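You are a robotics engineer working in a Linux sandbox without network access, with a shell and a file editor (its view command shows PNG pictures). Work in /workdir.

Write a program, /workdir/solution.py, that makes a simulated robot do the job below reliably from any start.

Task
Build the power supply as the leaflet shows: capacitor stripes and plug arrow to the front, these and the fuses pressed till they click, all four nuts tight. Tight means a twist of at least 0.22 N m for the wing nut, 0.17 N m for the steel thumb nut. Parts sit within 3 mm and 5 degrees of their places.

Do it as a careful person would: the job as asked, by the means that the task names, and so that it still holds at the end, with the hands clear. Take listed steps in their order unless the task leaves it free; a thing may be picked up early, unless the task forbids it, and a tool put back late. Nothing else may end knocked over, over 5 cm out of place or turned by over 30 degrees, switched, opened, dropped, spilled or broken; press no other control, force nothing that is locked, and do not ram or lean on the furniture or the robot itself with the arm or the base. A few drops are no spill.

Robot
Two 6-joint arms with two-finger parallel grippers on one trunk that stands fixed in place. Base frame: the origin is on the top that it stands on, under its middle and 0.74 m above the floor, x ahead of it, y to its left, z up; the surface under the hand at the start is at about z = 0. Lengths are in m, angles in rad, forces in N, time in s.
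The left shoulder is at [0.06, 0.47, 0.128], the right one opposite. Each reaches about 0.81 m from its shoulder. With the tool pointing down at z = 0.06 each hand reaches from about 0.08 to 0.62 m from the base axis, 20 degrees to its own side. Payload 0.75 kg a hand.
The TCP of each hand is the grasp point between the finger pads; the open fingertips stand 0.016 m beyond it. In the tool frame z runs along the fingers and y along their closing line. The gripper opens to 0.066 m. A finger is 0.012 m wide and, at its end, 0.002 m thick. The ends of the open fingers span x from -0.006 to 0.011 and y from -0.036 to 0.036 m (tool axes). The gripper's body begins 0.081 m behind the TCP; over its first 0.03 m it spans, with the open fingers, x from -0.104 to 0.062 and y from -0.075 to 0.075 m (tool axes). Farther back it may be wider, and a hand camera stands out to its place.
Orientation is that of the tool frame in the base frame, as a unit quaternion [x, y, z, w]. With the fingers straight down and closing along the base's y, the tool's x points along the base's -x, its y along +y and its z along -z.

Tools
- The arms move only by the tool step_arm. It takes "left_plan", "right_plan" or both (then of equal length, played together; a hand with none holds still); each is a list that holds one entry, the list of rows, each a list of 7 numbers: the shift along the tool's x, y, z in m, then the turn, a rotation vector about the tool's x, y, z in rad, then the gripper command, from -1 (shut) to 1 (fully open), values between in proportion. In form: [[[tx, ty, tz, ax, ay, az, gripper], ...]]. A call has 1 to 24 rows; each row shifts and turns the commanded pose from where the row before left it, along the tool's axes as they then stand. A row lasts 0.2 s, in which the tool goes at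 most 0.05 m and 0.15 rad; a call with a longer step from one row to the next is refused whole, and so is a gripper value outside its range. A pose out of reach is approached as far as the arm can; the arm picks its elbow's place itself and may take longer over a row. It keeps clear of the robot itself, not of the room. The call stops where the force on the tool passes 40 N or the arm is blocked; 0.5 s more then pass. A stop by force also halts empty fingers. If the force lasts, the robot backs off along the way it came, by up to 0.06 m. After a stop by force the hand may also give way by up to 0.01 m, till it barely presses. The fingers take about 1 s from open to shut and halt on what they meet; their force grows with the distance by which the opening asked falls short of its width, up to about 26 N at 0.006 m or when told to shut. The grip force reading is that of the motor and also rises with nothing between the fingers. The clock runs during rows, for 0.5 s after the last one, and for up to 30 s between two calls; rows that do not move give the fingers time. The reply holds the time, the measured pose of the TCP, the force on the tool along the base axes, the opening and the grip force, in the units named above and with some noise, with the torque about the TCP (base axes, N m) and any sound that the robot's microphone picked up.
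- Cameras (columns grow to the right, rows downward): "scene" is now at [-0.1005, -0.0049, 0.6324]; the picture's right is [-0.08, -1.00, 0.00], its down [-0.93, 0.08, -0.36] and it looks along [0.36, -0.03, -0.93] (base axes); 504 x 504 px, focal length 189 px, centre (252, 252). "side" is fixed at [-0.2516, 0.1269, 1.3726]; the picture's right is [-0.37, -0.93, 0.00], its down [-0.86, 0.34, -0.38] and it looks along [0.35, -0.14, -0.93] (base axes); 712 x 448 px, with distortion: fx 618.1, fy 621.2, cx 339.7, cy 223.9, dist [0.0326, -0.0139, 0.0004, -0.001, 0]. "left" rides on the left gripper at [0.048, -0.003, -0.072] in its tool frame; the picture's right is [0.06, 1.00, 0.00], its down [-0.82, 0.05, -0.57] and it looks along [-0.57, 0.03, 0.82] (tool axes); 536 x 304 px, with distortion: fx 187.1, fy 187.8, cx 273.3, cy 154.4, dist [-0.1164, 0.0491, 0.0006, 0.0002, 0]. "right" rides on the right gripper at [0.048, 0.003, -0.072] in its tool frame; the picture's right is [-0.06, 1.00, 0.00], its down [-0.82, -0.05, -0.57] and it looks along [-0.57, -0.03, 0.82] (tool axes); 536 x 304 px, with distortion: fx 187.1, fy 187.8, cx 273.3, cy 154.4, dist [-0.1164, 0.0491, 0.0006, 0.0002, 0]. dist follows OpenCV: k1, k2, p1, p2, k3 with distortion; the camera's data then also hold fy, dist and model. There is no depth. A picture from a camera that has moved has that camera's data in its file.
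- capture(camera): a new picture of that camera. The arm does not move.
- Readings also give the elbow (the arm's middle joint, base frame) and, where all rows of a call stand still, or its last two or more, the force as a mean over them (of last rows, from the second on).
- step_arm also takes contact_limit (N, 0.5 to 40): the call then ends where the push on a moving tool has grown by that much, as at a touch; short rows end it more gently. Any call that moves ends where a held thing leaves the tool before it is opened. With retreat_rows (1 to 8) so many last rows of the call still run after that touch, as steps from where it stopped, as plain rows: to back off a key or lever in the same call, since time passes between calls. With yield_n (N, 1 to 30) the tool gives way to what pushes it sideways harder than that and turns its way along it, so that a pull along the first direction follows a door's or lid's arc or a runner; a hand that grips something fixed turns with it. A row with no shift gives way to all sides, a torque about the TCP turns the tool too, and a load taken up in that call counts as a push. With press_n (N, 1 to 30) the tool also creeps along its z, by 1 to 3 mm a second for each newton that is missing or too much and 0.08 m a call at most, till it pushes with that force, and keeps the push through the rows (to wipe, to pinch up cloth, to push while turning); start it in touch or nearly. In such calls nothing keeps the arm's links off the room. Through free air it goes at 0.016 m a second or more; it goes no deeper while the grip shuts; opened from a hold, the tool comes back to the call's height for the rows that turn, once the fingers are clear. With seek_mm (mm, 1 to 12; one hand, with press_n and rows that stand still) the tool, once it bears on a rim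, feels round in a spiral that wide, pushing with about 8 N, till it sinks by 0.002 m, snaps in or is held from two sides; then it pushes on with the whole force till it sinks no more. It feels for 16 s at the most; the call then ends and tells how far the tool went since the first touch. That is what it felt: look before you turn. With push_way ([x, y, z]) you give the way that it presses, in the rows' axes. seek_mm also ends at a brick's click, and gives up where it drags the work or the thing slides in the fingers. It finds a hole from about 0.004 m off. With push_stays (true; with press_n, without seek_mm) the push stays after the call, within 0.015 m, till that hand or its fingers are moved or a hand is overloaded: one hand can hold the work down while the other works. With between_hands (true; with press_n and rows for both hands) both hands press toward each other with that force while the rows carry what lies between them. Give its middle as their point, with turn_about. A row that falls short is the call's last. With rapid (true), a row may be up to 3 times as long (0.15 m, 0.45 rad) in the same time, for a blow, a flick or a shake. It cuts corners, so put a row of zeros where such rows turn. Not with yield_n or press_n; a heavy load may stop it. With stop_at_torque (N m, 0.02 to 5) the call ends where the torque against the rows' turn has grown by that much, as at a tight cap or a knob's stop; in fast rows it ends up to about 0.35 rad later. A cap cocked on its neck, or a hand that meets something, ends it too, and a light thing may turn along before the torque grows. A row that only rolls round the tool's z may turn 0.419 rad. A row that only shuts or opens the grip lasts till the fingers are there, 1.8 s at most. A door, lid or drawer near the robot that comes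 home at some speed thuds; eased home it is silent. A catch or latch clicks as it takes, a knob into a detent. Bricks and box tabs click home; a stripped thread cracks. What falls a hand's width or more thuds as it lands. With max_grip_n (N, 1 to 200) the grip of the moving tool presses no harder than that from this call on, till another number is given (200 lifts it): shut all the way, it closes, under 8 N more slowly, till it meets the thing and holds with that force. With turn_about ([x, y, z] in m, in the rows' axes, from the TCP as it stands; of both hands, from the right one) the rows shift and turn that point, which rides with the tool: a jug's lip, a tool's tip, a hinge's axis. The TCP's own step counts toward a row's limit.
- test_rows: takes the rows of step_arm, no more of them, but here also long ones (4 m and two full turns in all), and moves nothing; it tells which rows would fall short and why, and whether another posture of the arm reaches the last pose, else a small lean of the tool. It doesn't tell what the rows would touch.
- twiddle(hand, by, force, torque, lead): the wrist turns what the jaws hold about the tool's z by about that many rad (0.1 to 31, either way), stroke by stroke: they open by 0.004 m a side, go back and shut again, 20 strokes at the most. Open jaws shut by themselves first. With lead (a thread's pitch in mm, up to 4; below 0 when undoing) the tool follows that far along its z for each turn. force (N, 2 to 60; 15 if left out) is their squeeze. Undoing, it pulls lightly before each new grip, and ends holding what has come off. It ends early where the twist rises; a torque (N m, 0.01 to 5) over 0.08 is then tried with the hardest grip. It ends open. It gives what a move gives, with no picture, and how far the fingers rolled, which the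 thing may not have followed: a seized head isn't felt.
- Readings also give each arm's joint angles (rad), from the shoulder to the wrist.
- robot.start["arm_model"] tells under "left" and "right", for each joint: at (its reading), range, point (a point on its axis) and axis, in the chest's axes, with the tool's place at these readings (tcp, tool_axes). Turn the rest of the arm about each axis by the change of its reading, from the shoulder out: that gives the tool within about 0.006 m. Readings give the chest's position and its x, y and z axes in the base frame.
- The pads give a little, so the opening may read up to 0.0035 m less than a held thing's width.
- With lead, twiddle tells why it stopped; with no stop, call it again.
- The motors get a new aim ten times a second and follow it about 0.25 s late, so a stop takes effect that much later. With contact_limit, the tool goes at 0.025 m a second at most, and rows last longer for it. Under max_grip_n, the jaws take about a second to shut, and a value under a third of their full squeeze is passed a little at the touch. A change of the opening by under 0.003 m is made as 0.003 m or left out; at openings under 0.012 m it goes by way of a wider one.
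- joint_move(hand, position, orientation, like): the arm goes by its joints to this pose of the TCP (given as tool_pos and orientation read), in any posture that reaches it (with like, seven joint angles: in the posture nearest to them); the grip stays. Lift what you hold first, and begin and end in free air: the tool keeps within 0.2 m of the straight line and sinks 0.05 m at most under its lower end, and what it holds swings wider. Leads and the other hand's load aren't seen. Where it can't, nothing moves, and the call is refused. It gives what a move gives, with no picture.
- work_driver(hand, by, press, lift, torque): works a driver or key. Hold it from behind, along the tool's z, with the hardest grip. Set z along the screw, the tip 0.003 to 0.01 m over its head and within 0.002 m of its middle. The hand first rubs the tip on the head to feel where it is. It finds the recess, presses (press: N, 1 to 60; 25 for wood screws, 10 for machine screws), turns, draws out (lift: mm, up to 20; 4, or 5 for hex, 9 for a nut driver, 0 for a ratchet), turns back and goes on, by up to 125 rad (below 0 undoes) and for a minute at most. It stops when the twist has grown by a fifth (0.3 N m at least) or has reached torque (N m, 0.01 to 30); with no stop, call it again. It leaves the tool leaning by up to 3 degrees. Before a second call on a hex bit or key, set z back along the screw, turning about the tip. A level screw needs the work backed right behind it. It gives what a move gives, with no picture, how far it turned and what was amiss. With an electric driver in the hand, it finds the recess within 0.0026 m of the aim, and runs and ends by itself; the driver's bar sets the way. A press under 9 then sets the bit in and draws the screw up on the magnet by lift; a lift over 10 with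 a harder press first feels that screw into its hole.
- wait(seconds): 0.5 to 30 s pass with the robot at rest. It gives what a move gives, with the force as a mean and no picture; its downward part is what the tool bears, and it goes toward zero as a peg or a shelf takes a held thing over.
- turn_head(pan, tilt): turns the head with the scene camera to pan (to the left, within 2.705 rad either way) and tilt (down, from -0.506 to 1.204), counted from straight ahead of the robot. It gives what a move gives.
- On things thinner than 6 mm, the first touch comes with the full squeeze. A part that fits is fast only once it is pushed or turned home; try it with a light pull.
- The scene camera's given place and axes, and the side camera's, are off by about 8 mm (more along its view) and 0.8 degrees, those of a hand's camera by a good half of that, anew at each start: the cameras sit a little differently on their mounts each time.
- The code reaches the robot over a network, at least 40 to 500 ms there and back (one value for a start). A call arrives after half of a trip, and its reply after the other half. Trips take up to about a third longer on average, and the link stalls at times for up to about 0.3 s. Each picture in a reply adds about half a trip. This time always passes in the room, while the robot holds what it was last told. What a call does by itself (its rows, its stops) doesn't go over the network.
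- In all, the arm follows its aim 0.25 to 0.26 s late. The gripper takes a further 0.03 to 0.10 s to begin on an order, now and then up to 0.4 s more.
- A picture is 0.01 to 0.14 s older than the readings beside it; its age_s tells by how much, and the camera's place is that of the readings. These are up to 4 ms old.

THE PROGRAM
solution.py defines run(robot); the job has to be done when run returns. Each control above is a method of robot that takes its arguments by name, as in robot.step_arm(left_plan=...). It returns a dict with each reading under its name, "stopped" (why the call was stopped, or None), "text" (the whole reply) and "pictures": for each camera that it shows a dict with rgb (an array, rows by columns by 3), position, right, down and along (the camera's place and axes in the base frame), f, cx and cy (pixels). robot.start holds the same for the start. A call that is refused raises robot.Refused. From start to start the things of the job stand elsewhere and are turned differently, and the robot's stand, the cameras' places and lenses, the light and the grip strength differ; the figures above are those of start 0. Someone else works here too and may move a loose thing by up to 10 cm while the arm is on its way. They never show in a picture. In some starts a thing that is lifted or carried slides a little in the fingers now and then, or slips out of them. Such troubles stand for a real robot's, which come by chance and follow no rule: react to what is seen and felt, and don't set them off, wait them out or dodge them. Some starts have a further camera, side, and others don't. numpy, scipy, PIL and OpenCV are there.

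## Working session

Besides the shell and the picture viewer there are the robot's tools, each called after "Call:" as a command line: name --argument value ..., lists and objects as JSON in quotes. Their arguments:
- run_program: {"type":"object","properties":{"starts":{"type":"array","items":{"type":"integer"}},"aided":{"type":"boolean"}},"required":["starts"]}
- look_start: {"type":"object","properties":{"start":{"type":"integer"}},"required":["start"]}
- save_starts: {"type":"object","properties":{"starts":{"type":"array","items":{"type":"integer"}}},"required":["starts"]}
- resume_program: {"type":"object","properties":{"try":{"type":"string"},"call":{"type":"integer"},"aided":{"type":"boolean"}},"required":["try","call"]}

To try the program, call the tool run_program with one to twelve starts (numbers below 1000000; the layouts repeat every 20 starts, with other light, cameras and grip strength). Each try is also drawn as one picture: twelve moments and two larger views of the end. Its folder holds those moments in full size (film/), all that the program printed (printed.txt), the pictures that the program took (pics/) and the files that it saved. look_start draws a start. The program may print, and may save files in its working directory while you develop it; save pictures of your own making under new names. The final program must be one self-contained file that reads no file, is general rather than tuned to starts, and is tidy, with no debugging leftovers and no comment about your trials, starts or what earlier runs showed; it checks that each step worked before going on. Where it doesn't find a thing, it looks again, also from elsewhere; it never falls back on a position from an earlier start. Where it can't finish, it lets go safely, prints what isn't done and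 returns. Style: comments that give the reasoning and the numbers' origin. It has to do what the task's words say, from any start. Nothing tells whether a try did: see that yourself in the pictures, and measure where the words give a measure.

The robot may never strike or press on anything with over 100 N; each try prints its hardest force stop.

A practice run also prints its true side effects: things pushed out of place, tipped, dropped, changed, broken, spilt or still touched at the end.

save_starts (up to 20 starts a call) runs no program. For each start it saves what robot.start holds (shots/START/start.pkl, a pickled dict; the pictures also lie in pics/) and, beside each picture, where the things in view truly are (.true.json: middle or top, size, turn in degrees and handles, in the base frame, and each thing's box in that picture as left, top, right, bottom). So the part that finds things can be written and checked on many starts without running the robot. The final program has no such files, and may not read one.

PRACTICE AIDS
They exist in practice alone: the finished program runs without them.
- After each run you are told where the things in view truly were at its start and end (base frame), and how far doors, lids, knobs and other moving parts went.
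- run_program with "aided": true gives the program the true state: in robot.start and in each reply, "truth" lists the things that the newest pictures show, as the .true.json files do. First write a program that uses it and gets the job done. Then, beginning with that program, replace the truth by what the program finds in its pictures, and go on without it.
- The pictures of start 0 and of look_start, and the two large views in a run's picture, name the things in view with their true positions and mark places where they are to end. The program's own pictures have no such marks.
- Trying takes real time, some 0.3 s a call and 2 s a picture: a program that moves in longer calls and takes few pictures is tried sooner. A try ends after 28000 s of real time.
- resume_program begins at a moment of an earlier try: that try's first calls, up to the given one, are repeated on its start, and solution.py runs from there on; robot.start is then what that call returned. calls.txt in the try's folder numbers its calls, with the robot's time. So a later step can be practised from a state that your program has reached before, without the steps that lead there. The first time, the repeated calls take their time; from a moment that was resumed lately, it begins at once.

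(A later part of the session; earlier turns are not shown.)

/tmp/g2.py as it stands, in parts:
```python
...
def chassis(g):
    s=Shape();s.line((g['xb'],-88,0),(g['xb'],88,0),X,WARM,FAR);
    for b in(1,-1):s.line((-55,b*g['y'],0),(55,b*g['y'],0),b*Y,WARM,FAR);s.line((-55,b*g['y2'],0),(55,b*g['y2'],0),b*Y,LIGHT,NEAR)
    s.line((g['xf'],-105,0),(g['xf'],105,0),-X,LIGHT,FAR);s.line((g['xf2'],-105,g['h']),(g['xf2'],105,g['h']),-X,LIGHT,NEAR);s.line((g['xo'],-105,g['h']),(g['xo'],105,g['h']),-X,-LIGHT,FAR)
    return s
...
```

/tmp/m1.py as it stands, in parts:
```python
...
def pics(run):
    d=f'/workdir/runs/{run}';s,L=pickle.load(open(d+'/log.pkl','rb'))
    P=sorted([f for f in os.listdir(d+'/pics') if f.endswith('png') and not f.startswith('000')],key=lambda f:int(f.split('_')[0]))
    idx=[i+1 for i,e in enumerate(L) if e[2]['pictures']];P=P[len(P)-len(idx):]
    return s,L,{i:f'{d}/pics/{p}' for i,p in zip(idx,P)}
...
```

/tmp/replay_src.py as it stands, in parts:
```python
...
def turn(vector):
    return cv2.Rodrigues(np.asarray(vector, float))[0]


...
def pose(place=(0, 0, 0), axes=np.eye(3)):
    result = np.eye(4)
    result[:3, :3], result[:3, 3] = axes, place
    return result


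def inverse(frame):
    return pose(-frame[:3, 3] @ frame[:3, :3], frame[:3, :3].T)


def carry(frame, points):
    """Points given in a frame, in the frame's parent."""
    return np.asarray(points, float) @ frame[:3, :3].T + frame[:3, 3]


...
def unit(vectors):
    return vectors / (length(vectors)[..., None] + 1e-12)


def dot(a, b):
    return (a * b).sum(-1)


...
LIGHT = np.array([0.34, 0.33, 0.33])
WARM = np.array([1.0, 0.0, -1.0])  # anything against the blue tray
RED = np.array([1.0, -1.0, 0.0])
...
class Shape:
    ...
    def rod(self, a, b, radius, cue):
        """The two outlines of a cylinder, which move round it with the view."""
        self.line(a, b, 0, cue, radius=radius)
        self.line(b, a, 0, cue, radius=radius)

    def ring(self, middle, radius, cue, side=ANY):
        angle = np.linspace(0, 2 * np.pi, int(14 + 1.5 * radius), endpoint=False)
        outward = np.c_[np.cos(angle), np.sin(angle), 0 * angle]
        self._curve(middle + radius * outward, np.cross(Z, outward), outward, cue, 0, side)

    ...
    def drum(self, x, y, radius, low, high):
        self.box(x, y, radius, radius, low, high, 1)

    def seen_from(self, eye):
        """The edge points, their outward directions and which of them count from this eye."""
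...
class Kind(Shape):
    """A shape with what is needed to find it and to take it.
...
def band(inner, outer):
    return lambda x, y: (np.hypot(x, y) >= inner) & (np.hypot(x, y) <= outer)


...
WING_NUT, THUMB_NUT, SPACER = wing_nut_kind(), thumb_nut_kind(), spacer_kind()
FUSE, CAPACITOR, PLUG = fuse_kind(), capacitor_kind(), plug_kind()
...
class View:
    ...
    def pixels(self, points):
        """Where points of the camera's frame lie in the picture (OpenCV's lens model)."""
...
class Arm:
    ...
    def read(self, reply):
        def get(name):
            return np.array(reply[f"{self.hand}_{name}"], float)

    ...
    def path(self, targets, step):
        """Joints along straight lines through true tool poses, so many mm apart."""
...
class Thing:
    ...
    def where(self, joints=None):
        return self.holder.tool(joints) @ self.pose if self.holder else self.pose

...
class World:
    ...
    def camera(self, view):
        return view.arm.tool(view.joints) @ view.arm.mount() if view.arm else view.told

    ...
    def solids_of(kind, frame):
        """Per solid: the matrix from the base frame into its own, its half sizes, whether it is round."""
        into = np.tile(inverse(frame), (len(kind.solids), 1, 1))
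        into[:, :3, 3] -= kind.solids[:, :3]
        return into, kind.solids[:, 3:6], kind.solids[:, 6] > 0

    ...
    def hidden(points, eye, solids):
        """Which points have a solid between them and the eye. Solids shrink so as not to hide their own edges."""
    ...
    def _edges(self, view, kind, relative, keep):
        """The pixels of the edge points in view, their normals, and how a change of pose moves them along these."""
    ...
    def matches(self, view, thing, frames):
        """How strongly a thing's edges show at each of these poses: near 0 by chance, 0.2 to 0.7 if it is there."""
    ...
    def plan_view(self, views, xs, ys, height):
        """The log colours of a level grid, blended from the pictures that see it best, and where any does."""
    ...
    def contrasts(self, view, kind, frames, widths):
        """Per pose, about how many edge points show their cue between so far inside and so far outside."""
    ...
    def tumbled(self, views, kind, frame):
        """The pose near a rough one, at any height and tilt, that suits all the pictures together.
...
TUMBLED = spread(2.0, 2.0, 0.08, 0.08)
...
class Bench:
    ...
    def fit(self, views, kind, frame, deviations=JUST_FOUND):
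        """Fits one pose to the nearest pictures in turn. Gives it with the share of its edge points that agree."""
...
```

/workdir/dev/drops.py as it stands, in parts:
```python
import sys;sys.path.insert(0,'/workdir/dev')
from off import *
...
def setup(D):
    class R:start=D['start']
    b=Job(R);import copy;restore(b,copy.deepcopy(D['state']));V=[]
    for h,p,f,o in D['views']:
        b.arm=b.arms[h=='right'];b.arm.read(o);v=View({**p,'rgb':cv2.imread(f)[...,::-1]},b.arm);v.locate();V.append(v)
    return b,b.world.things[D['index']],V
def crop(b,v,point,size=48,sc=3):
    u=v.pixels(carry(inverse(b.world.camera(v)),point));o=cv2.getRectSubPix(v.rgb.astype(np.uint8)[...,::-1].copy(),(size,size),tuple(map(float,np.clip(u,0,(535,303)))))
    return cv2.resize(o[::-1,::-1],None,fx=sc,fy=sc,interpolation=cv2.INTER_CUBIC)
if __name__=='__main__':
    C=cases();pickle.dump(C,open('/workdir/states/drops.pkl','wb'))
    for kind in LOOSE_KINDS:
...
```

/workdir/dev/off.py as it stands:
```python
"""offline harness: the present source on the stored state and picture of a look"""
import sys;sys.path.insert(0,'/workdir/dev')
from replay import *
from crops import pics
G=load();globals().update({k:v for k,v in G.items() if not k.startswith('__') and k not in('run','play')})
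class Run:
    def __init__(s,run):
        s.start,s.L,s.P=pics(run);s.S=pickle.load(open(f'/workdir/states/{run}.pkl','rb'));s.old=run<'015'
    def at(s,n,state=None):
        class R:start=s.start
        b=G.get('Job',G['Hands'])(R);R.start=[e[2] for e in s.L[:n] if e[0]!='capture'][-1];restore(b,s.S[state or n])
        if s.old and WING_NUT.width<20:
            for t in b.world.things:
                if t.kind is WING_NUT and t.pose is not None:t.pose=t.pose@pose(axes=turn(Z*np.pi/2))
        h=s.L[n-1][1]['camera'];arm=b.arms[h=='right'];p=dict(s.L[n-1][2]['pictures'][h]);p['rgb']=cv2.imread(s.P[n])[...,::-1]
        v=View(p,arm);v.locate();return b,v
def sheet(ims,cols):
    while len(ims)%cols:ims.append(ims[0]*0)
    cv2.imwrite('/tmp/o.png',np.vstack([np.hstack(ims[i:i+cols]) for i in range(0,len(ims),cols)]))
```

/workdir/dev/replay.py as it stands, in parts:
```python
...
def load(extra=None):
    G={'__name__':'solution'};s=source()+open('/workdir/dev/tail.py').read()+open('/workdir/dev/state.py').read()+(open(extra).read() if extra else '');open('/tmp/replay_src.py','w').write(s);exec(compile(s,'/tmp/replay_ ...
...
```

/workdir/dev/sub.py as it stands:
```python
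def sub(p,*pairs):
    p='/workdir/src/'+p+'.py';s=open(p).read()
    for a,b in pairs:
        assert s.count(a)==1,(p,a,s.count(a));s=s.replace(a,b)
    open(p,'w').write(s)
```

View /tmp/o.png

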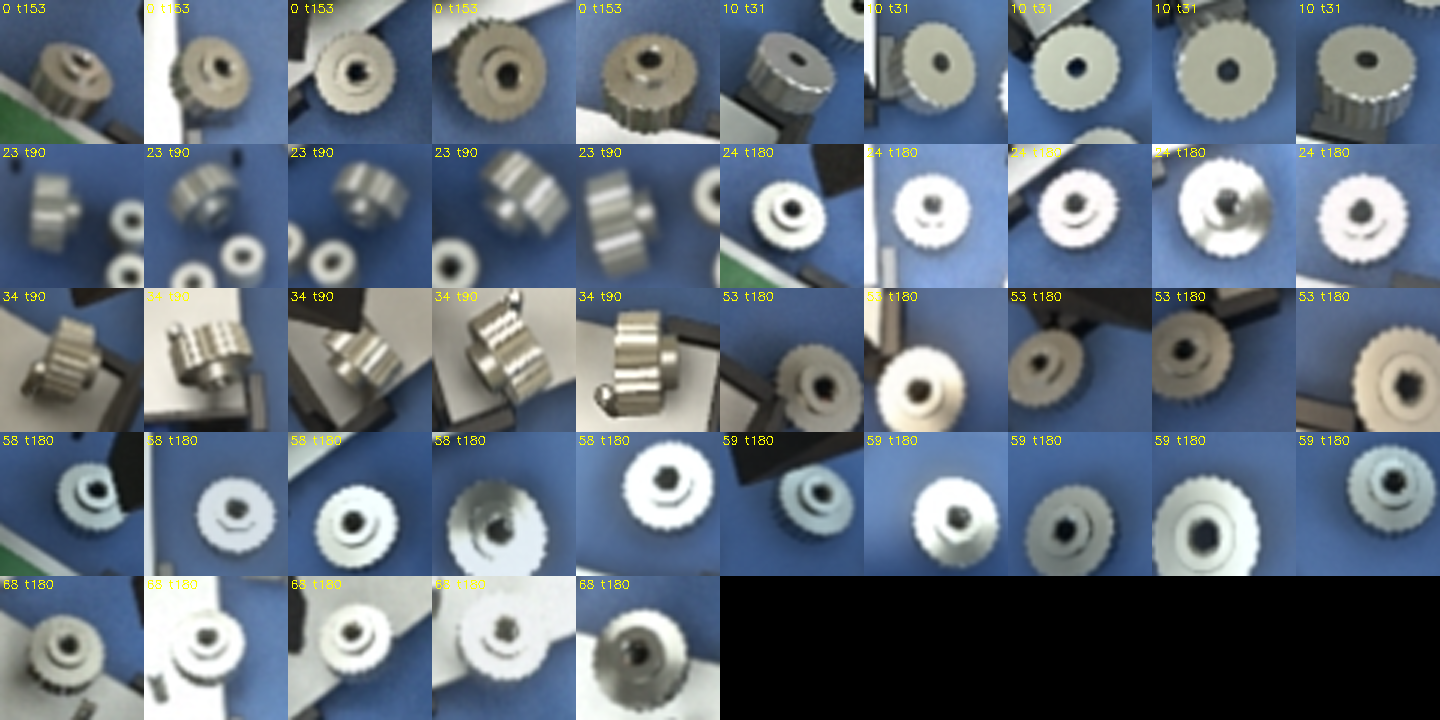

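```bash
cd /workdir && export OMP_NUM_THREADS=1 OPENBLAS_NUM_THREADS=1 && cat > /tmp/v.py <<'E'
import sys;sys.path.insert(0,'/workdir/dev')
from drops import *
C=pickle.load(open('/workdir/states/drops.pkl','rb'));ims=[]
for i in (2,14,44,56,21,30,65,7,3,15,27,45,57,61):
    c=C[i];b,t,V=setup(c)
    if c['true']:p=np.array(c['true']['centre'])*1000
    else:
        xs,ys=np.arange(130,400,1.),np.arange(-400,0,1.);col,cov=b.world.plan_view(V,xs,ys,14);m=cv2.blur((col@(RED+WARM)*cov).astype(np.float32),(13,13));a,e=np.unravel_index(m.argmax(),m.shape);p=np.array([xs[a],ys[e],14]);c['true']=dict(centre=p/1000,tilt=-1);print(i,p)
    for k in (0,1,3,4,6):
        o=crop(b,V[min(k,len(V)-1)],p,72 if t.kind is CAPACITOR else 48,2 if t.kind is CAPACITOR else 3);cv2.putText(o,f"{i}",(2,12),0,.4,(0,255,255));ims.append(o)
sheet(ims,10);pickle.dump(C,open('/workdir/states/drops.pkl','wb'))
for i in (53,58,59):
    c=C[i];s,L,P=pics(c['run']);print(i,[[t['centre'][:2] for t in L[n-1][2].get('truth',[]) if 'thumb' in t['name'] and t['tilt']>90] for n in range(c['n0']+1,c['n1']+1,4) for n in [n+1] if n in P])
E
python3 /tmp/v.py
```

```text
3 [ 219. -235.   14.]
15 [185. -42.  14.]
27 [ 216. -317.   14.]
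45 [ 227. -269.   14.]
57 [ 209. -308.   14.]
61 [ 211. -288.   14.]
53 [[[0.177, -0.139], [0.206, -0.211]], [[0.177, -0.139], [0.206, -0.211]], [[0.177, -0.139], [0.206, -0.211]], [[0.177, -0.139], [0.206, -0.211]]]
58 [[[0.219, -0.152]], [[0.219, -0.152]], [[0.219, -0.152]], [[0.219, -0.152]]]
59 [[[0.188, -0.19], [0.219, -0.152]], [[0.188, -0.19], [0.219, -0.152]], [[0.188, -0.19], [0.219, -0.152]], [[0.188, -0.19], [0.219, -0.152]]]
```

View /tmp/o.png

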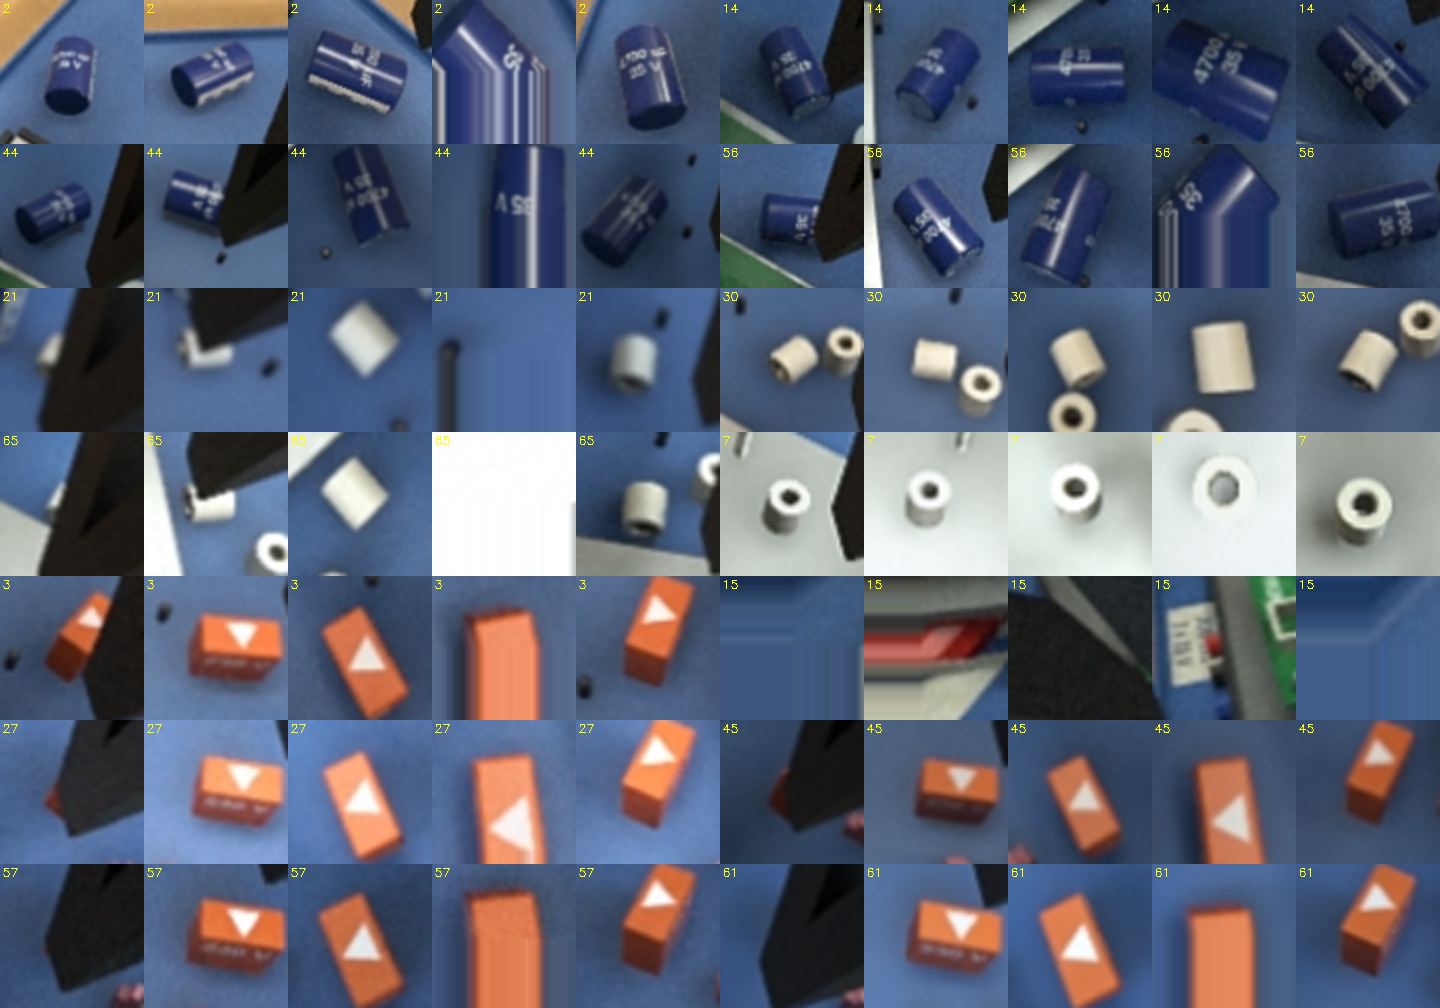

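```bash
cd /workdir && export OMP_NUM_THREADS=1 OPENBLAS_NUM_THREADS=1
python3 - <<'E'
import sys,re
sys.path.insert(0,'dev')
from sub import sub
sub('b_shape',
('''ANY, FAR, NEAR = 0, -1, 1  # an edge counts always, or only on the side away from / toward the camera
''','''# When an edge counts: always, as the outline of a solid's top (its far side, from above) or of its
# foot (the near side), or only when the thing's top or its underside faces the camera.
ANY, FAR, NEAR, TOP, UNDER = (0, 0), (-1, 0), (1, 0), (0, 1), (0, -1)
'''),
('''np.zeros((0, 15))  # point, tangent, outward, cue, rod radius, side, curve number''','''np.zeros((0, 16))  # point, tangent, outward, cue, rod radius, curve number, side'''),
('''np.zeros((len(points), 15))''','''np.zeros((len(points), 16))'''),
('''*cue, radius, side, self.curves''','''*cue, radius, self.curves, *side'''),
('''        """The edge points, their outward directions and which of them count from this eye."""
''','''        """The edge points, their outward directions across the view and which of them count from this eye."""
'''),
('''        radius, side = self.edges[:, 12:13], self.edges[:, 13]
        across = np.cross(tangent, eye - point)
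        outward = np.where(radius > 0, unit(across), outward)
''','''        radius, side, ray = self.edges[:, 12:13], self.edges[:, 14:], eye - point
        counts = (side[:, 0] * dot(ray, outward) + side[:, 1]) * ray[..., 2] >= 0
        across = np.cross(tangent, ray)
        outward = unit(across) * np.where(dot(across, outward) < 0, -1, 1)[..., None]
'''),
('''        point = point + outward * radius / grazing
        return point, outward, side * dot(eye - point, outward) >= 0
''','''        return point + outward * radius / grazing, outward, counts
'''))
sub('f_world',('kind.edges[keep, 14]','kind.edges[keep, 13]'),
('''            steps[:12, 5] += np.arange(12) * np.pi / 2
''','''            steps[:12, 5] += np.arange(12) * np.pi / 2
            if kind in FALLEN.values():
                steps[:40, 3:] = unit(steps[:40, 3:] * (1, 1, 0)) * random.choice([np.pi / 2, np.pi], (40, 1))
'''))
sub('c_kinds',
('''CHASSIS, BOARD, TRANSFORMER = chassis''','''def fallen_kind(upright, cue, contrast, drums, rings):
    """A round part in any attitude, with its origin in its middle. It is searched as a mere blot."""
    half = upright.face / 2
    radius = np.hypot(upright.radius, half)
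    kind = Kind(upright.name, 1, [half], radius, 0, upright.width, -4.5, 0, [
        (cue, band(0, 0.6 * radius), band(radius + 2, radius + 7), contrast)])
    for size, low, high in drums:
        kind.ring((high - half) * Z, size, cue, FAR)
        kind.ring((low - half) * Z, size, cue, NEAR)
        kind.rod((low - half + 1) * Z, (high - half - 1) * Z, size, cue)
        kind.drum(0, 0, size, low - half, high - half)
    for height, *ring in rings:
        kind.ring((height - half) * Z, *ring)
    return kind


CHASSIS, BOARD, TRANSFORMER = chassis'''),
('''# The most telling kinds''','''# The parts that tip over when they fall; the others land as they were held, or have no wrong side.
FALLEN = {
    THUMB_NUT: fallen_kind(THUMB_NUT, WARM, 0.6, [(5.5, 0, 4.3), (11.6, 4.3, 14)], [
        (14, 2.5, -LIGHT, TOP), (0, 2.5, -LIGHT, UNDER), (14, 11.6, LIGHT, TOP), (4.3, 11.6, LIGHT, UNDER)]),
    SPACER: fallen_kind(SPACER, WARM, 0.6, [(6.5, 0, 14)], [(14, 2.8, -LIGHT, TOP), (0, 2.8, -LIGHT, UNDER)]),
    CAPACITOR: fallen_kind(CAPACITOR, -Y, 0.4, [(12.3, 0, 40)], [(40, 9.65, LIGHT, TOP)])}
# The most telling kinds'''))
E
cat > dev/fallen.py <<'E'
import sys;sys.path.insert(0,'/workdir/dev')
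from drops import *
import time
C=pickle.load(open('/workdir/states/drops.pkl','rb'))
def true_place(b,c):return np.array(c['true']['centre'])*1000+b.chassis.pose[:3,3]-(265.8,-15.3,14)
def draw(b,v,kind,f,size=48,sc=3):
    rel=inverse(b.world.camera(v))@f;o=crop(b,v,f[:3,3],size,sc);c=np.clip(v.pixels(rel[:3,3]),0,(535,303))
    P=carry(f,kind.seen_from(inverse(rel)[:3,3])[0]);u=b.world._edges(v,kind,rel,~b.world.hidden(P,b.world.camera(v)[:3,3],b.world.solids_of(kind,f)))[1]
    for p in (c-u)*sc+size*sc/2:
        if 0<=p.min() and p.max()<size*sc:o[int(p[1]),int(p[0])]=(0,0,255)
    return o
if __name__=='__main__':
    ims=[]
    for i,c in enumerate(C):
        if c['kind']!=sys.argv[1] or not c['true']:continue
        b,t,V=setup(c);K=FALLEN[t.kind];p=true_place(b,c);V4=V[:4];t0=time.time()
        f=b.world.tumbled(V4,K,pose(p+(2,-2,3)));sc=sum(b.world.contrasts(v,K,f[None],0.8) for v in V4)[0]
        g,share=b.fit(V4,K,f,TUMBLED)
        print(i,'t',c['true']['tilt'],round(np.degrees(np.arccos(f[2,2]))),(f[:3,3]-p).round(1),f'score {sc:.0f} share {share:.2f}',round(np.degrees(np.arccos(g[2,2]))),np.array([b.world.matches(v,type('T',(),dict(kind=K)),[f])[0] for v in V4]).round(2),f'{time.time()-t0:.1f}s')
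        if c['true']['tilt']>5:ims+=[draw(b,v,K,f,*((72,2) if t.kind is CAPACITOR else (48,3))) for v in V[:5]]
    sheet(ims,10)
E
python3 dev/fallen.py "thumb nut"
```

```text
0 t 153 152 [ 0.8 -0.6 -0.6] score 159 share 0.63 155 [0.35 0.32 0.   0.36] 0.9s
1 t 0 2 [ 1.6 -0.1  0.9] score 178 share 0.84 1 [0.52 0.48 0.   0.53] 0.8s
10 t 31 163 [-0.3 -2.2  1.8] score 162 share 0.54 158 [0.21 0.3  0.   0.35] 0.8s
11 t 0 3 [-0.2  0.1  0.2] score 228 share 0.90 1 [0.52 0.52 0.38 0.53] 0.8s
12 t 0 3 [-0.6  0.9  0.7] score 189 share 0.86 2 [0.5  0.55 0.   0.51] 0.8s
13 t 0 8 [ 0.4 -0.   0.7] score 245 share 0.85 1 [0.49 0.54 0.53 0.55] 0.8s
22 t 0 2 [ 0.3 -0.1  0.6] score 160 share 0.86 3 [0.51 0.52 0.   0.48] 0.8s
23 t 90 26 [ 0.2 -0.5  0.9] score 109 share 0.37 29 [0.11 0.15 0.17 0.15] 0.8s
24 t 180 8 [ 0.7  0.7 -2.7] score 166 share 0.71 2 [0.46 0.4  0.   0.48] 0.8s
25 t 0 7 [ 0.8  0.4 -0. ] score 227 share 0.84 1 [0.5  0.5  0.53 0.52] 0.8s
34 t 90 161 [ 4.9 -0.6 -1.1] score 48 share 0.00 161 [0.01 0.07 0.   0.04] 0.8s
41 t 0 2 [-0.1  0.5  0.9] score 178 share 0.87 2 [0.5  0.51 0.   0.46] 0.8s
42 t 0 2 [ 2.4 -1.1  0.9] score 173 share 0.85 2 [0.54 0.5  0.   0.54] 0.8s
43 t 0 10 [ 2.7 -0.8  0.9] score 226 share 0.83 2 [0.47 0.57 0.54 0.5 ] 0.8s
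52 t 0 0 [ 2.  -1.5  0.8] score 182 share 0.82 3 [0.52 0.54 0.   0.49] 0.8s
53 t 180 1 [ 1.4 -1.4 -2.8] score 174 share 0.74 2 [0.42 0.53 0.   0.42] 0.8s
54 t 0 3 [0.  0.4 0.9] score 192 share 0.84 2 [0.52 0.55 0.   0.49] 0.8s
55 t 0 2 [0.7 0.2 0.3] score 188 share 0.84 1 [0.52 0.48 0.   0.51] 0.8s
58 t 180 5 [-1.9  0.9 -2.8] score 169 share 0.71 3 [0.44 0.46 0.   0.51] 0.8s
59 t 180 1 [-3.3  1.2 -3. ] score 171 share 0.75 1 [0.44 0.42 0.   0.43] 0.8s
68 t 180 173 [ 0.7 -0.5  0.2] score 138 share 0.49 178 [0.38 0.26 0.18 0.3 ] 0.8s
69 t 0 5 [ 1.7 -1.2  0.2] score 183 share 0.83 1 [0.54 0.52 0.14 0.53] 0.8s
```

View /tmp/o.png

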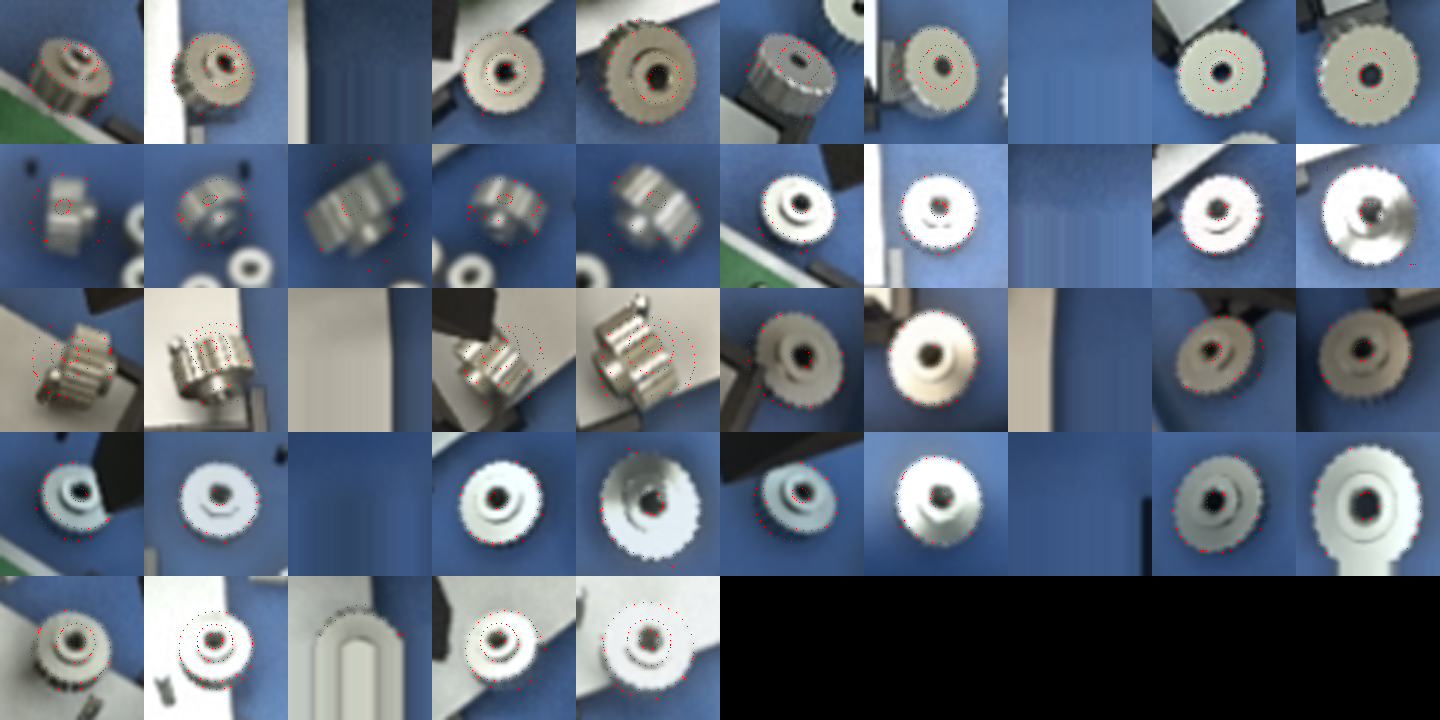

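```bash
cd /workdir && export OMP_NUM_THREADS=1 OPENBLAS_NUM_THREADS=1 && python3 - <<'E'
import sys,re
sys.path.insert(0,'dev')
from sub import sub
sub('f_world',
('''            if kind in FALLEN.values():
                steps[:40, 3:] = unit(steps[:40, 3:] * (1, 1, 0)) * random.choice([np.pi / 2, np.pi], (40, 1))
''',''))
s=open('dev/fallen.py').read()
a=s.index("        f=b.world.tumbled");b=s.index("        if c['true']['tilt']>5")
s=s[:a]+'''        A=[np.eye(3),turn(np.pi*Y),*(turn(Z*a)@turn(Y*np.pi/2) for a in np.arange(6)*np.pi/3)]
        F=np.array([b.world.tumbled(V4,K,pose(p+(2,-2,3),a)) for a in A]);S=sum(b.world.contrasts(v,K,F,0.8) for v in V4);f=F[S.argmax()]
        g,share=b.fit(V4,K,f,TUMBLED);al=F[:,:3,2]@f[:3,2];al=abs(al) if t.kind is SPACER else al
        print(i,'t',c['true']['tilt'],round(np.degrees(np.arccos(f[2,2]))),(f[:3,3]-p).round(1),f'score {S.max():.0f} next {max([0,*S[al<.8]]):.0f} share {share:.2f}',round(np.degrees(np.arccos(g[2,2]))),np.array([b.world.matches(v,type('T',(),dict(kind=K)),[f])[0] for v in V4]).round(2))
'''+s[b:]
s=s.replace("sheet(ims,10)","sheet(ims,10);import os;os.rename('/tmp/o.png','/tmp/o_'+sys.argv[1][:3]+'.png')")
open('dev/fallen.py','w').write(s)
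E
(python3 dev/fallen.py "thumb nut" > /tmp/a.txt &  python3 dev/fallen.py "spacer" > /tmp/b.txt; python3 dev/fallen.py capacitor > /tmp/c.txt; wait); cat /tmp/a.txt; echo; cut -c1-62 /tmp/b.txt; echo; cat /tmp/c.txt
```

```text
0 t 153 152 [ 0.8 -0.6 -0.7] score 159 next 141 share 0.64 155 [0.35 0.33 0.   0.37]
1 t 0 4 [ 1.9 -0.3  0.7] score 178 next 156 share 0.85 1 [0.53 0.49 0.   0.54]
10 t 31 31 [-0.4 -0.4  0.1] score 194 next 162 share 0.84 30 [0.44 0.46 0.   0.47]
11 t 0 3 [-0.3  0.1  0.1] score 227 next 195 share 0.88 1 [0.52 0.52 0.4  0.52]
12 t 0 2 [-0.5  0.8  0.6] score 189 next 162 share 0.86 4 [0.51 0.55 0.   0.52]
13 t 0 8 [0.4 0.2 0.7] score 246 next 219 share 0.86 1 [0.48 0.53 0.53 0.57]
22 t 0 4 [0.5 0.1 0.8] score 160 next 138 share 0.85 4 [0.5  0.52 0.   0.48]
23 t 90 125 [1.4 1.2 2.4] score 113 next 111 share 0.11 125 [0.13 0.11 0.1  0.17]
24 t 180 8 [ 0.8  0.7 -2.5] score 167 next 166 share 0.72 2 [0.46 0.4  0.   0.48]
25 t 0 7 [0.8 0.8 0.2] score 227 next 205 share 0.84 1 [0.5  0.5  0.53 0.51]
34 t 90 48 [-3.9 -4.3 -3.9] score 52 next 51 share 0.00 48 [0.1  0.03 0.   0.08]
41 t 0 3 [-0.2  0.6  0.7] score 178 next 153 share 0.86 2 [0.51 0.52 0.   0.48]
42 t 0 1 [ 2.4 -1.1  1. ] score 173 next 148 share 0.86 3 [0.54 0.51 0.   0.54]
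43 t 0 10 [ 2.7 -0.7  1. ] score 227 next 206 share 0.83 2 [0.47 0.57 0.55 0.5 ]
52 t 0 2 [ 1.9 -1.6  0.7] score 182 next 156 share 0.83 2 [0.52 0.53 0.   0.49]
53 t 180 2 [ 1.2 -1.5 -2.8] score 174 next 170 share 0.73 3 [0.43 0.52 0.   0.41]
54 t 0 2 [-0.1  0.3  0.9] score 192 next 159 share 0.83 4 [0.5  0.54 0.   0.45]
55 t 0 3 [0.8 0.2 0.4] score 188 next 158 share 0.85 2 [0.53 0.49 0.   0.51]
58 t 180 4 [-2.1  0.7 -2.7] score 169 next 166 share 0.72 3 [0.44 0.46 0.   0.5 ]
59 t 180 179 [-3.3  1.   1. ] score 175 next 172 share 0.61 178 [0.41 0.38 0.   0.39]
68 t 180 176 [ 0.5 -0.6  0.1] score 139 next 133 share 0.49 178 [0.35 0.26 0.19 0.31]
69 t 0 9 [ 2.1 -0.7  0.6] score 183 next 161 share 0.84 2 [0.51 0.51 0.07 0.53]

6 t 0 1 [ 0.5 -0.4  0.2] score 133 next 62 share 0.91 1 [0.53 
7 t 0 177 [ 0.2 -0.7 -1.4] score 64 next 52 share 0.40 178 [0.
8 t 0 176 [-0.1 -0.3 -0.3] score 61 next 57 share 0.36 179 [0.
9 t 0 178 [ 0.9 -0.4 -0.4] score 119 next 54 share 0.91 179 [0
18 t 0 177 [ 0.1 -0.7  0.2] score 112 next 61 share 0.89 177 [
19 t 0 23 [ 2.5 -2.  -0.3] score 77 next 39 share 0.54 20 [0.3
20 t 180 172 [ 1.3 -0.7 -1.9] score 50 next 38 share 0.93 179 
21 t 90 84 [ 0.8 -0.4 -0.3] score 42 next 39 share 0.65 88 [0.
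30 t 90 94 [-0.6  0.1  1.7] score 101 next 75 share 0.75 91 [0
31 t 90 90 [ 0.3 -0.4  2.1] score 92 next 69 share 0.60 88 [0.
32 t 0 2 [-0.7 -0.2  0.1] score 147 next 67 share 0.95 1 [0.48
33 t 90 83 [-0.6 -0.7  0.8] score 73 next 48 share 0.74 87 [0.
37 t 0 2 [-1.  -0.1  0.3] score 122 next 68 share 0.95 1 [0.41
38 t 0 176 [-0.7 -0.3 -0.4] score 88 next 55 share 0.83 178 [0
39 t 0 163 [ 1.3 -1.1 -0.7] score 55 next 33 share 0.47 162 [0
40 t 0 5 [-1.3  0.2  1.3] score 73 next 39 share 0.85 4 [0.15 
48 t 0 177 [ 1.7 -0.8 -0.2] score 120 next 59 share 0.92 178 [
49 t 0 32 [ 4.5 -0.1  0.3] score 67 next 66 share 0.50 28 [0.2
50 t 0 61 [ 5.8 -3.1  3.3] score 65 next 62 share 0.21 62 [0.2
51 t 0 2 [ 1.8 -0.2  0.3] score 108 next 60 share 0.89 2 [0.46
64 t 0 0 [ 0.2 -0.3  0.5] score 140 next 70 share 0.94 1 [0.46
65 t 90 95 [ 0.6 -0.2  0.8] score 51 next 39 share 0.79 92 [0.
66 t 90 94 [ 1.  -0.2  1.7] score 79 next 55 share 0.65 96 [0.
67 t 0 179 [ 0.7 -0.1  0.5] score 72 next 32 share 0.86 178 [0

2 t 90 29 [ 8.2  0.2 -7.5] score 84 next 82 share 0.12 31 [0.05 0.19 0.06 0.17]
14 t 90 88 [-0.4 -0.5 -1.3] score 100 next 79 share 0.74 88 [0.29 0.35 0.25 0.23]
44 t 90 89 [ 2.2  0.1 -0.8] score 102 next 74 share 0.71 90 [0.45 0.34 0.32 0.25]
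56 t 90 88 [-0.3  0.1 -0.4] score 96 next 71 share 0.69 89 [0.34 0.29 0.37 0.25]
60 t 90 91 [-2.  -0.  -0.7] score 84 next 58 share 0.74 89 [0.3  0.32 0.36 0.31]
```

```bash
cd /workdir && ls && wc -l src/*.py
```

```text
dev
keep
pics
runs
shots
solution.py
src
start0
states
   84 src/a_base.py
   70 src/b_shape.py
  240 src/c_kinds.py
   88 src/d_view.py
  261 src/e_arm.py
  301 src/f_world.py
  152 src/g_bench.py
  345 src/h_hands.py
  315 src/i_job.py
   17 src/z_run.py
 1873 total
```

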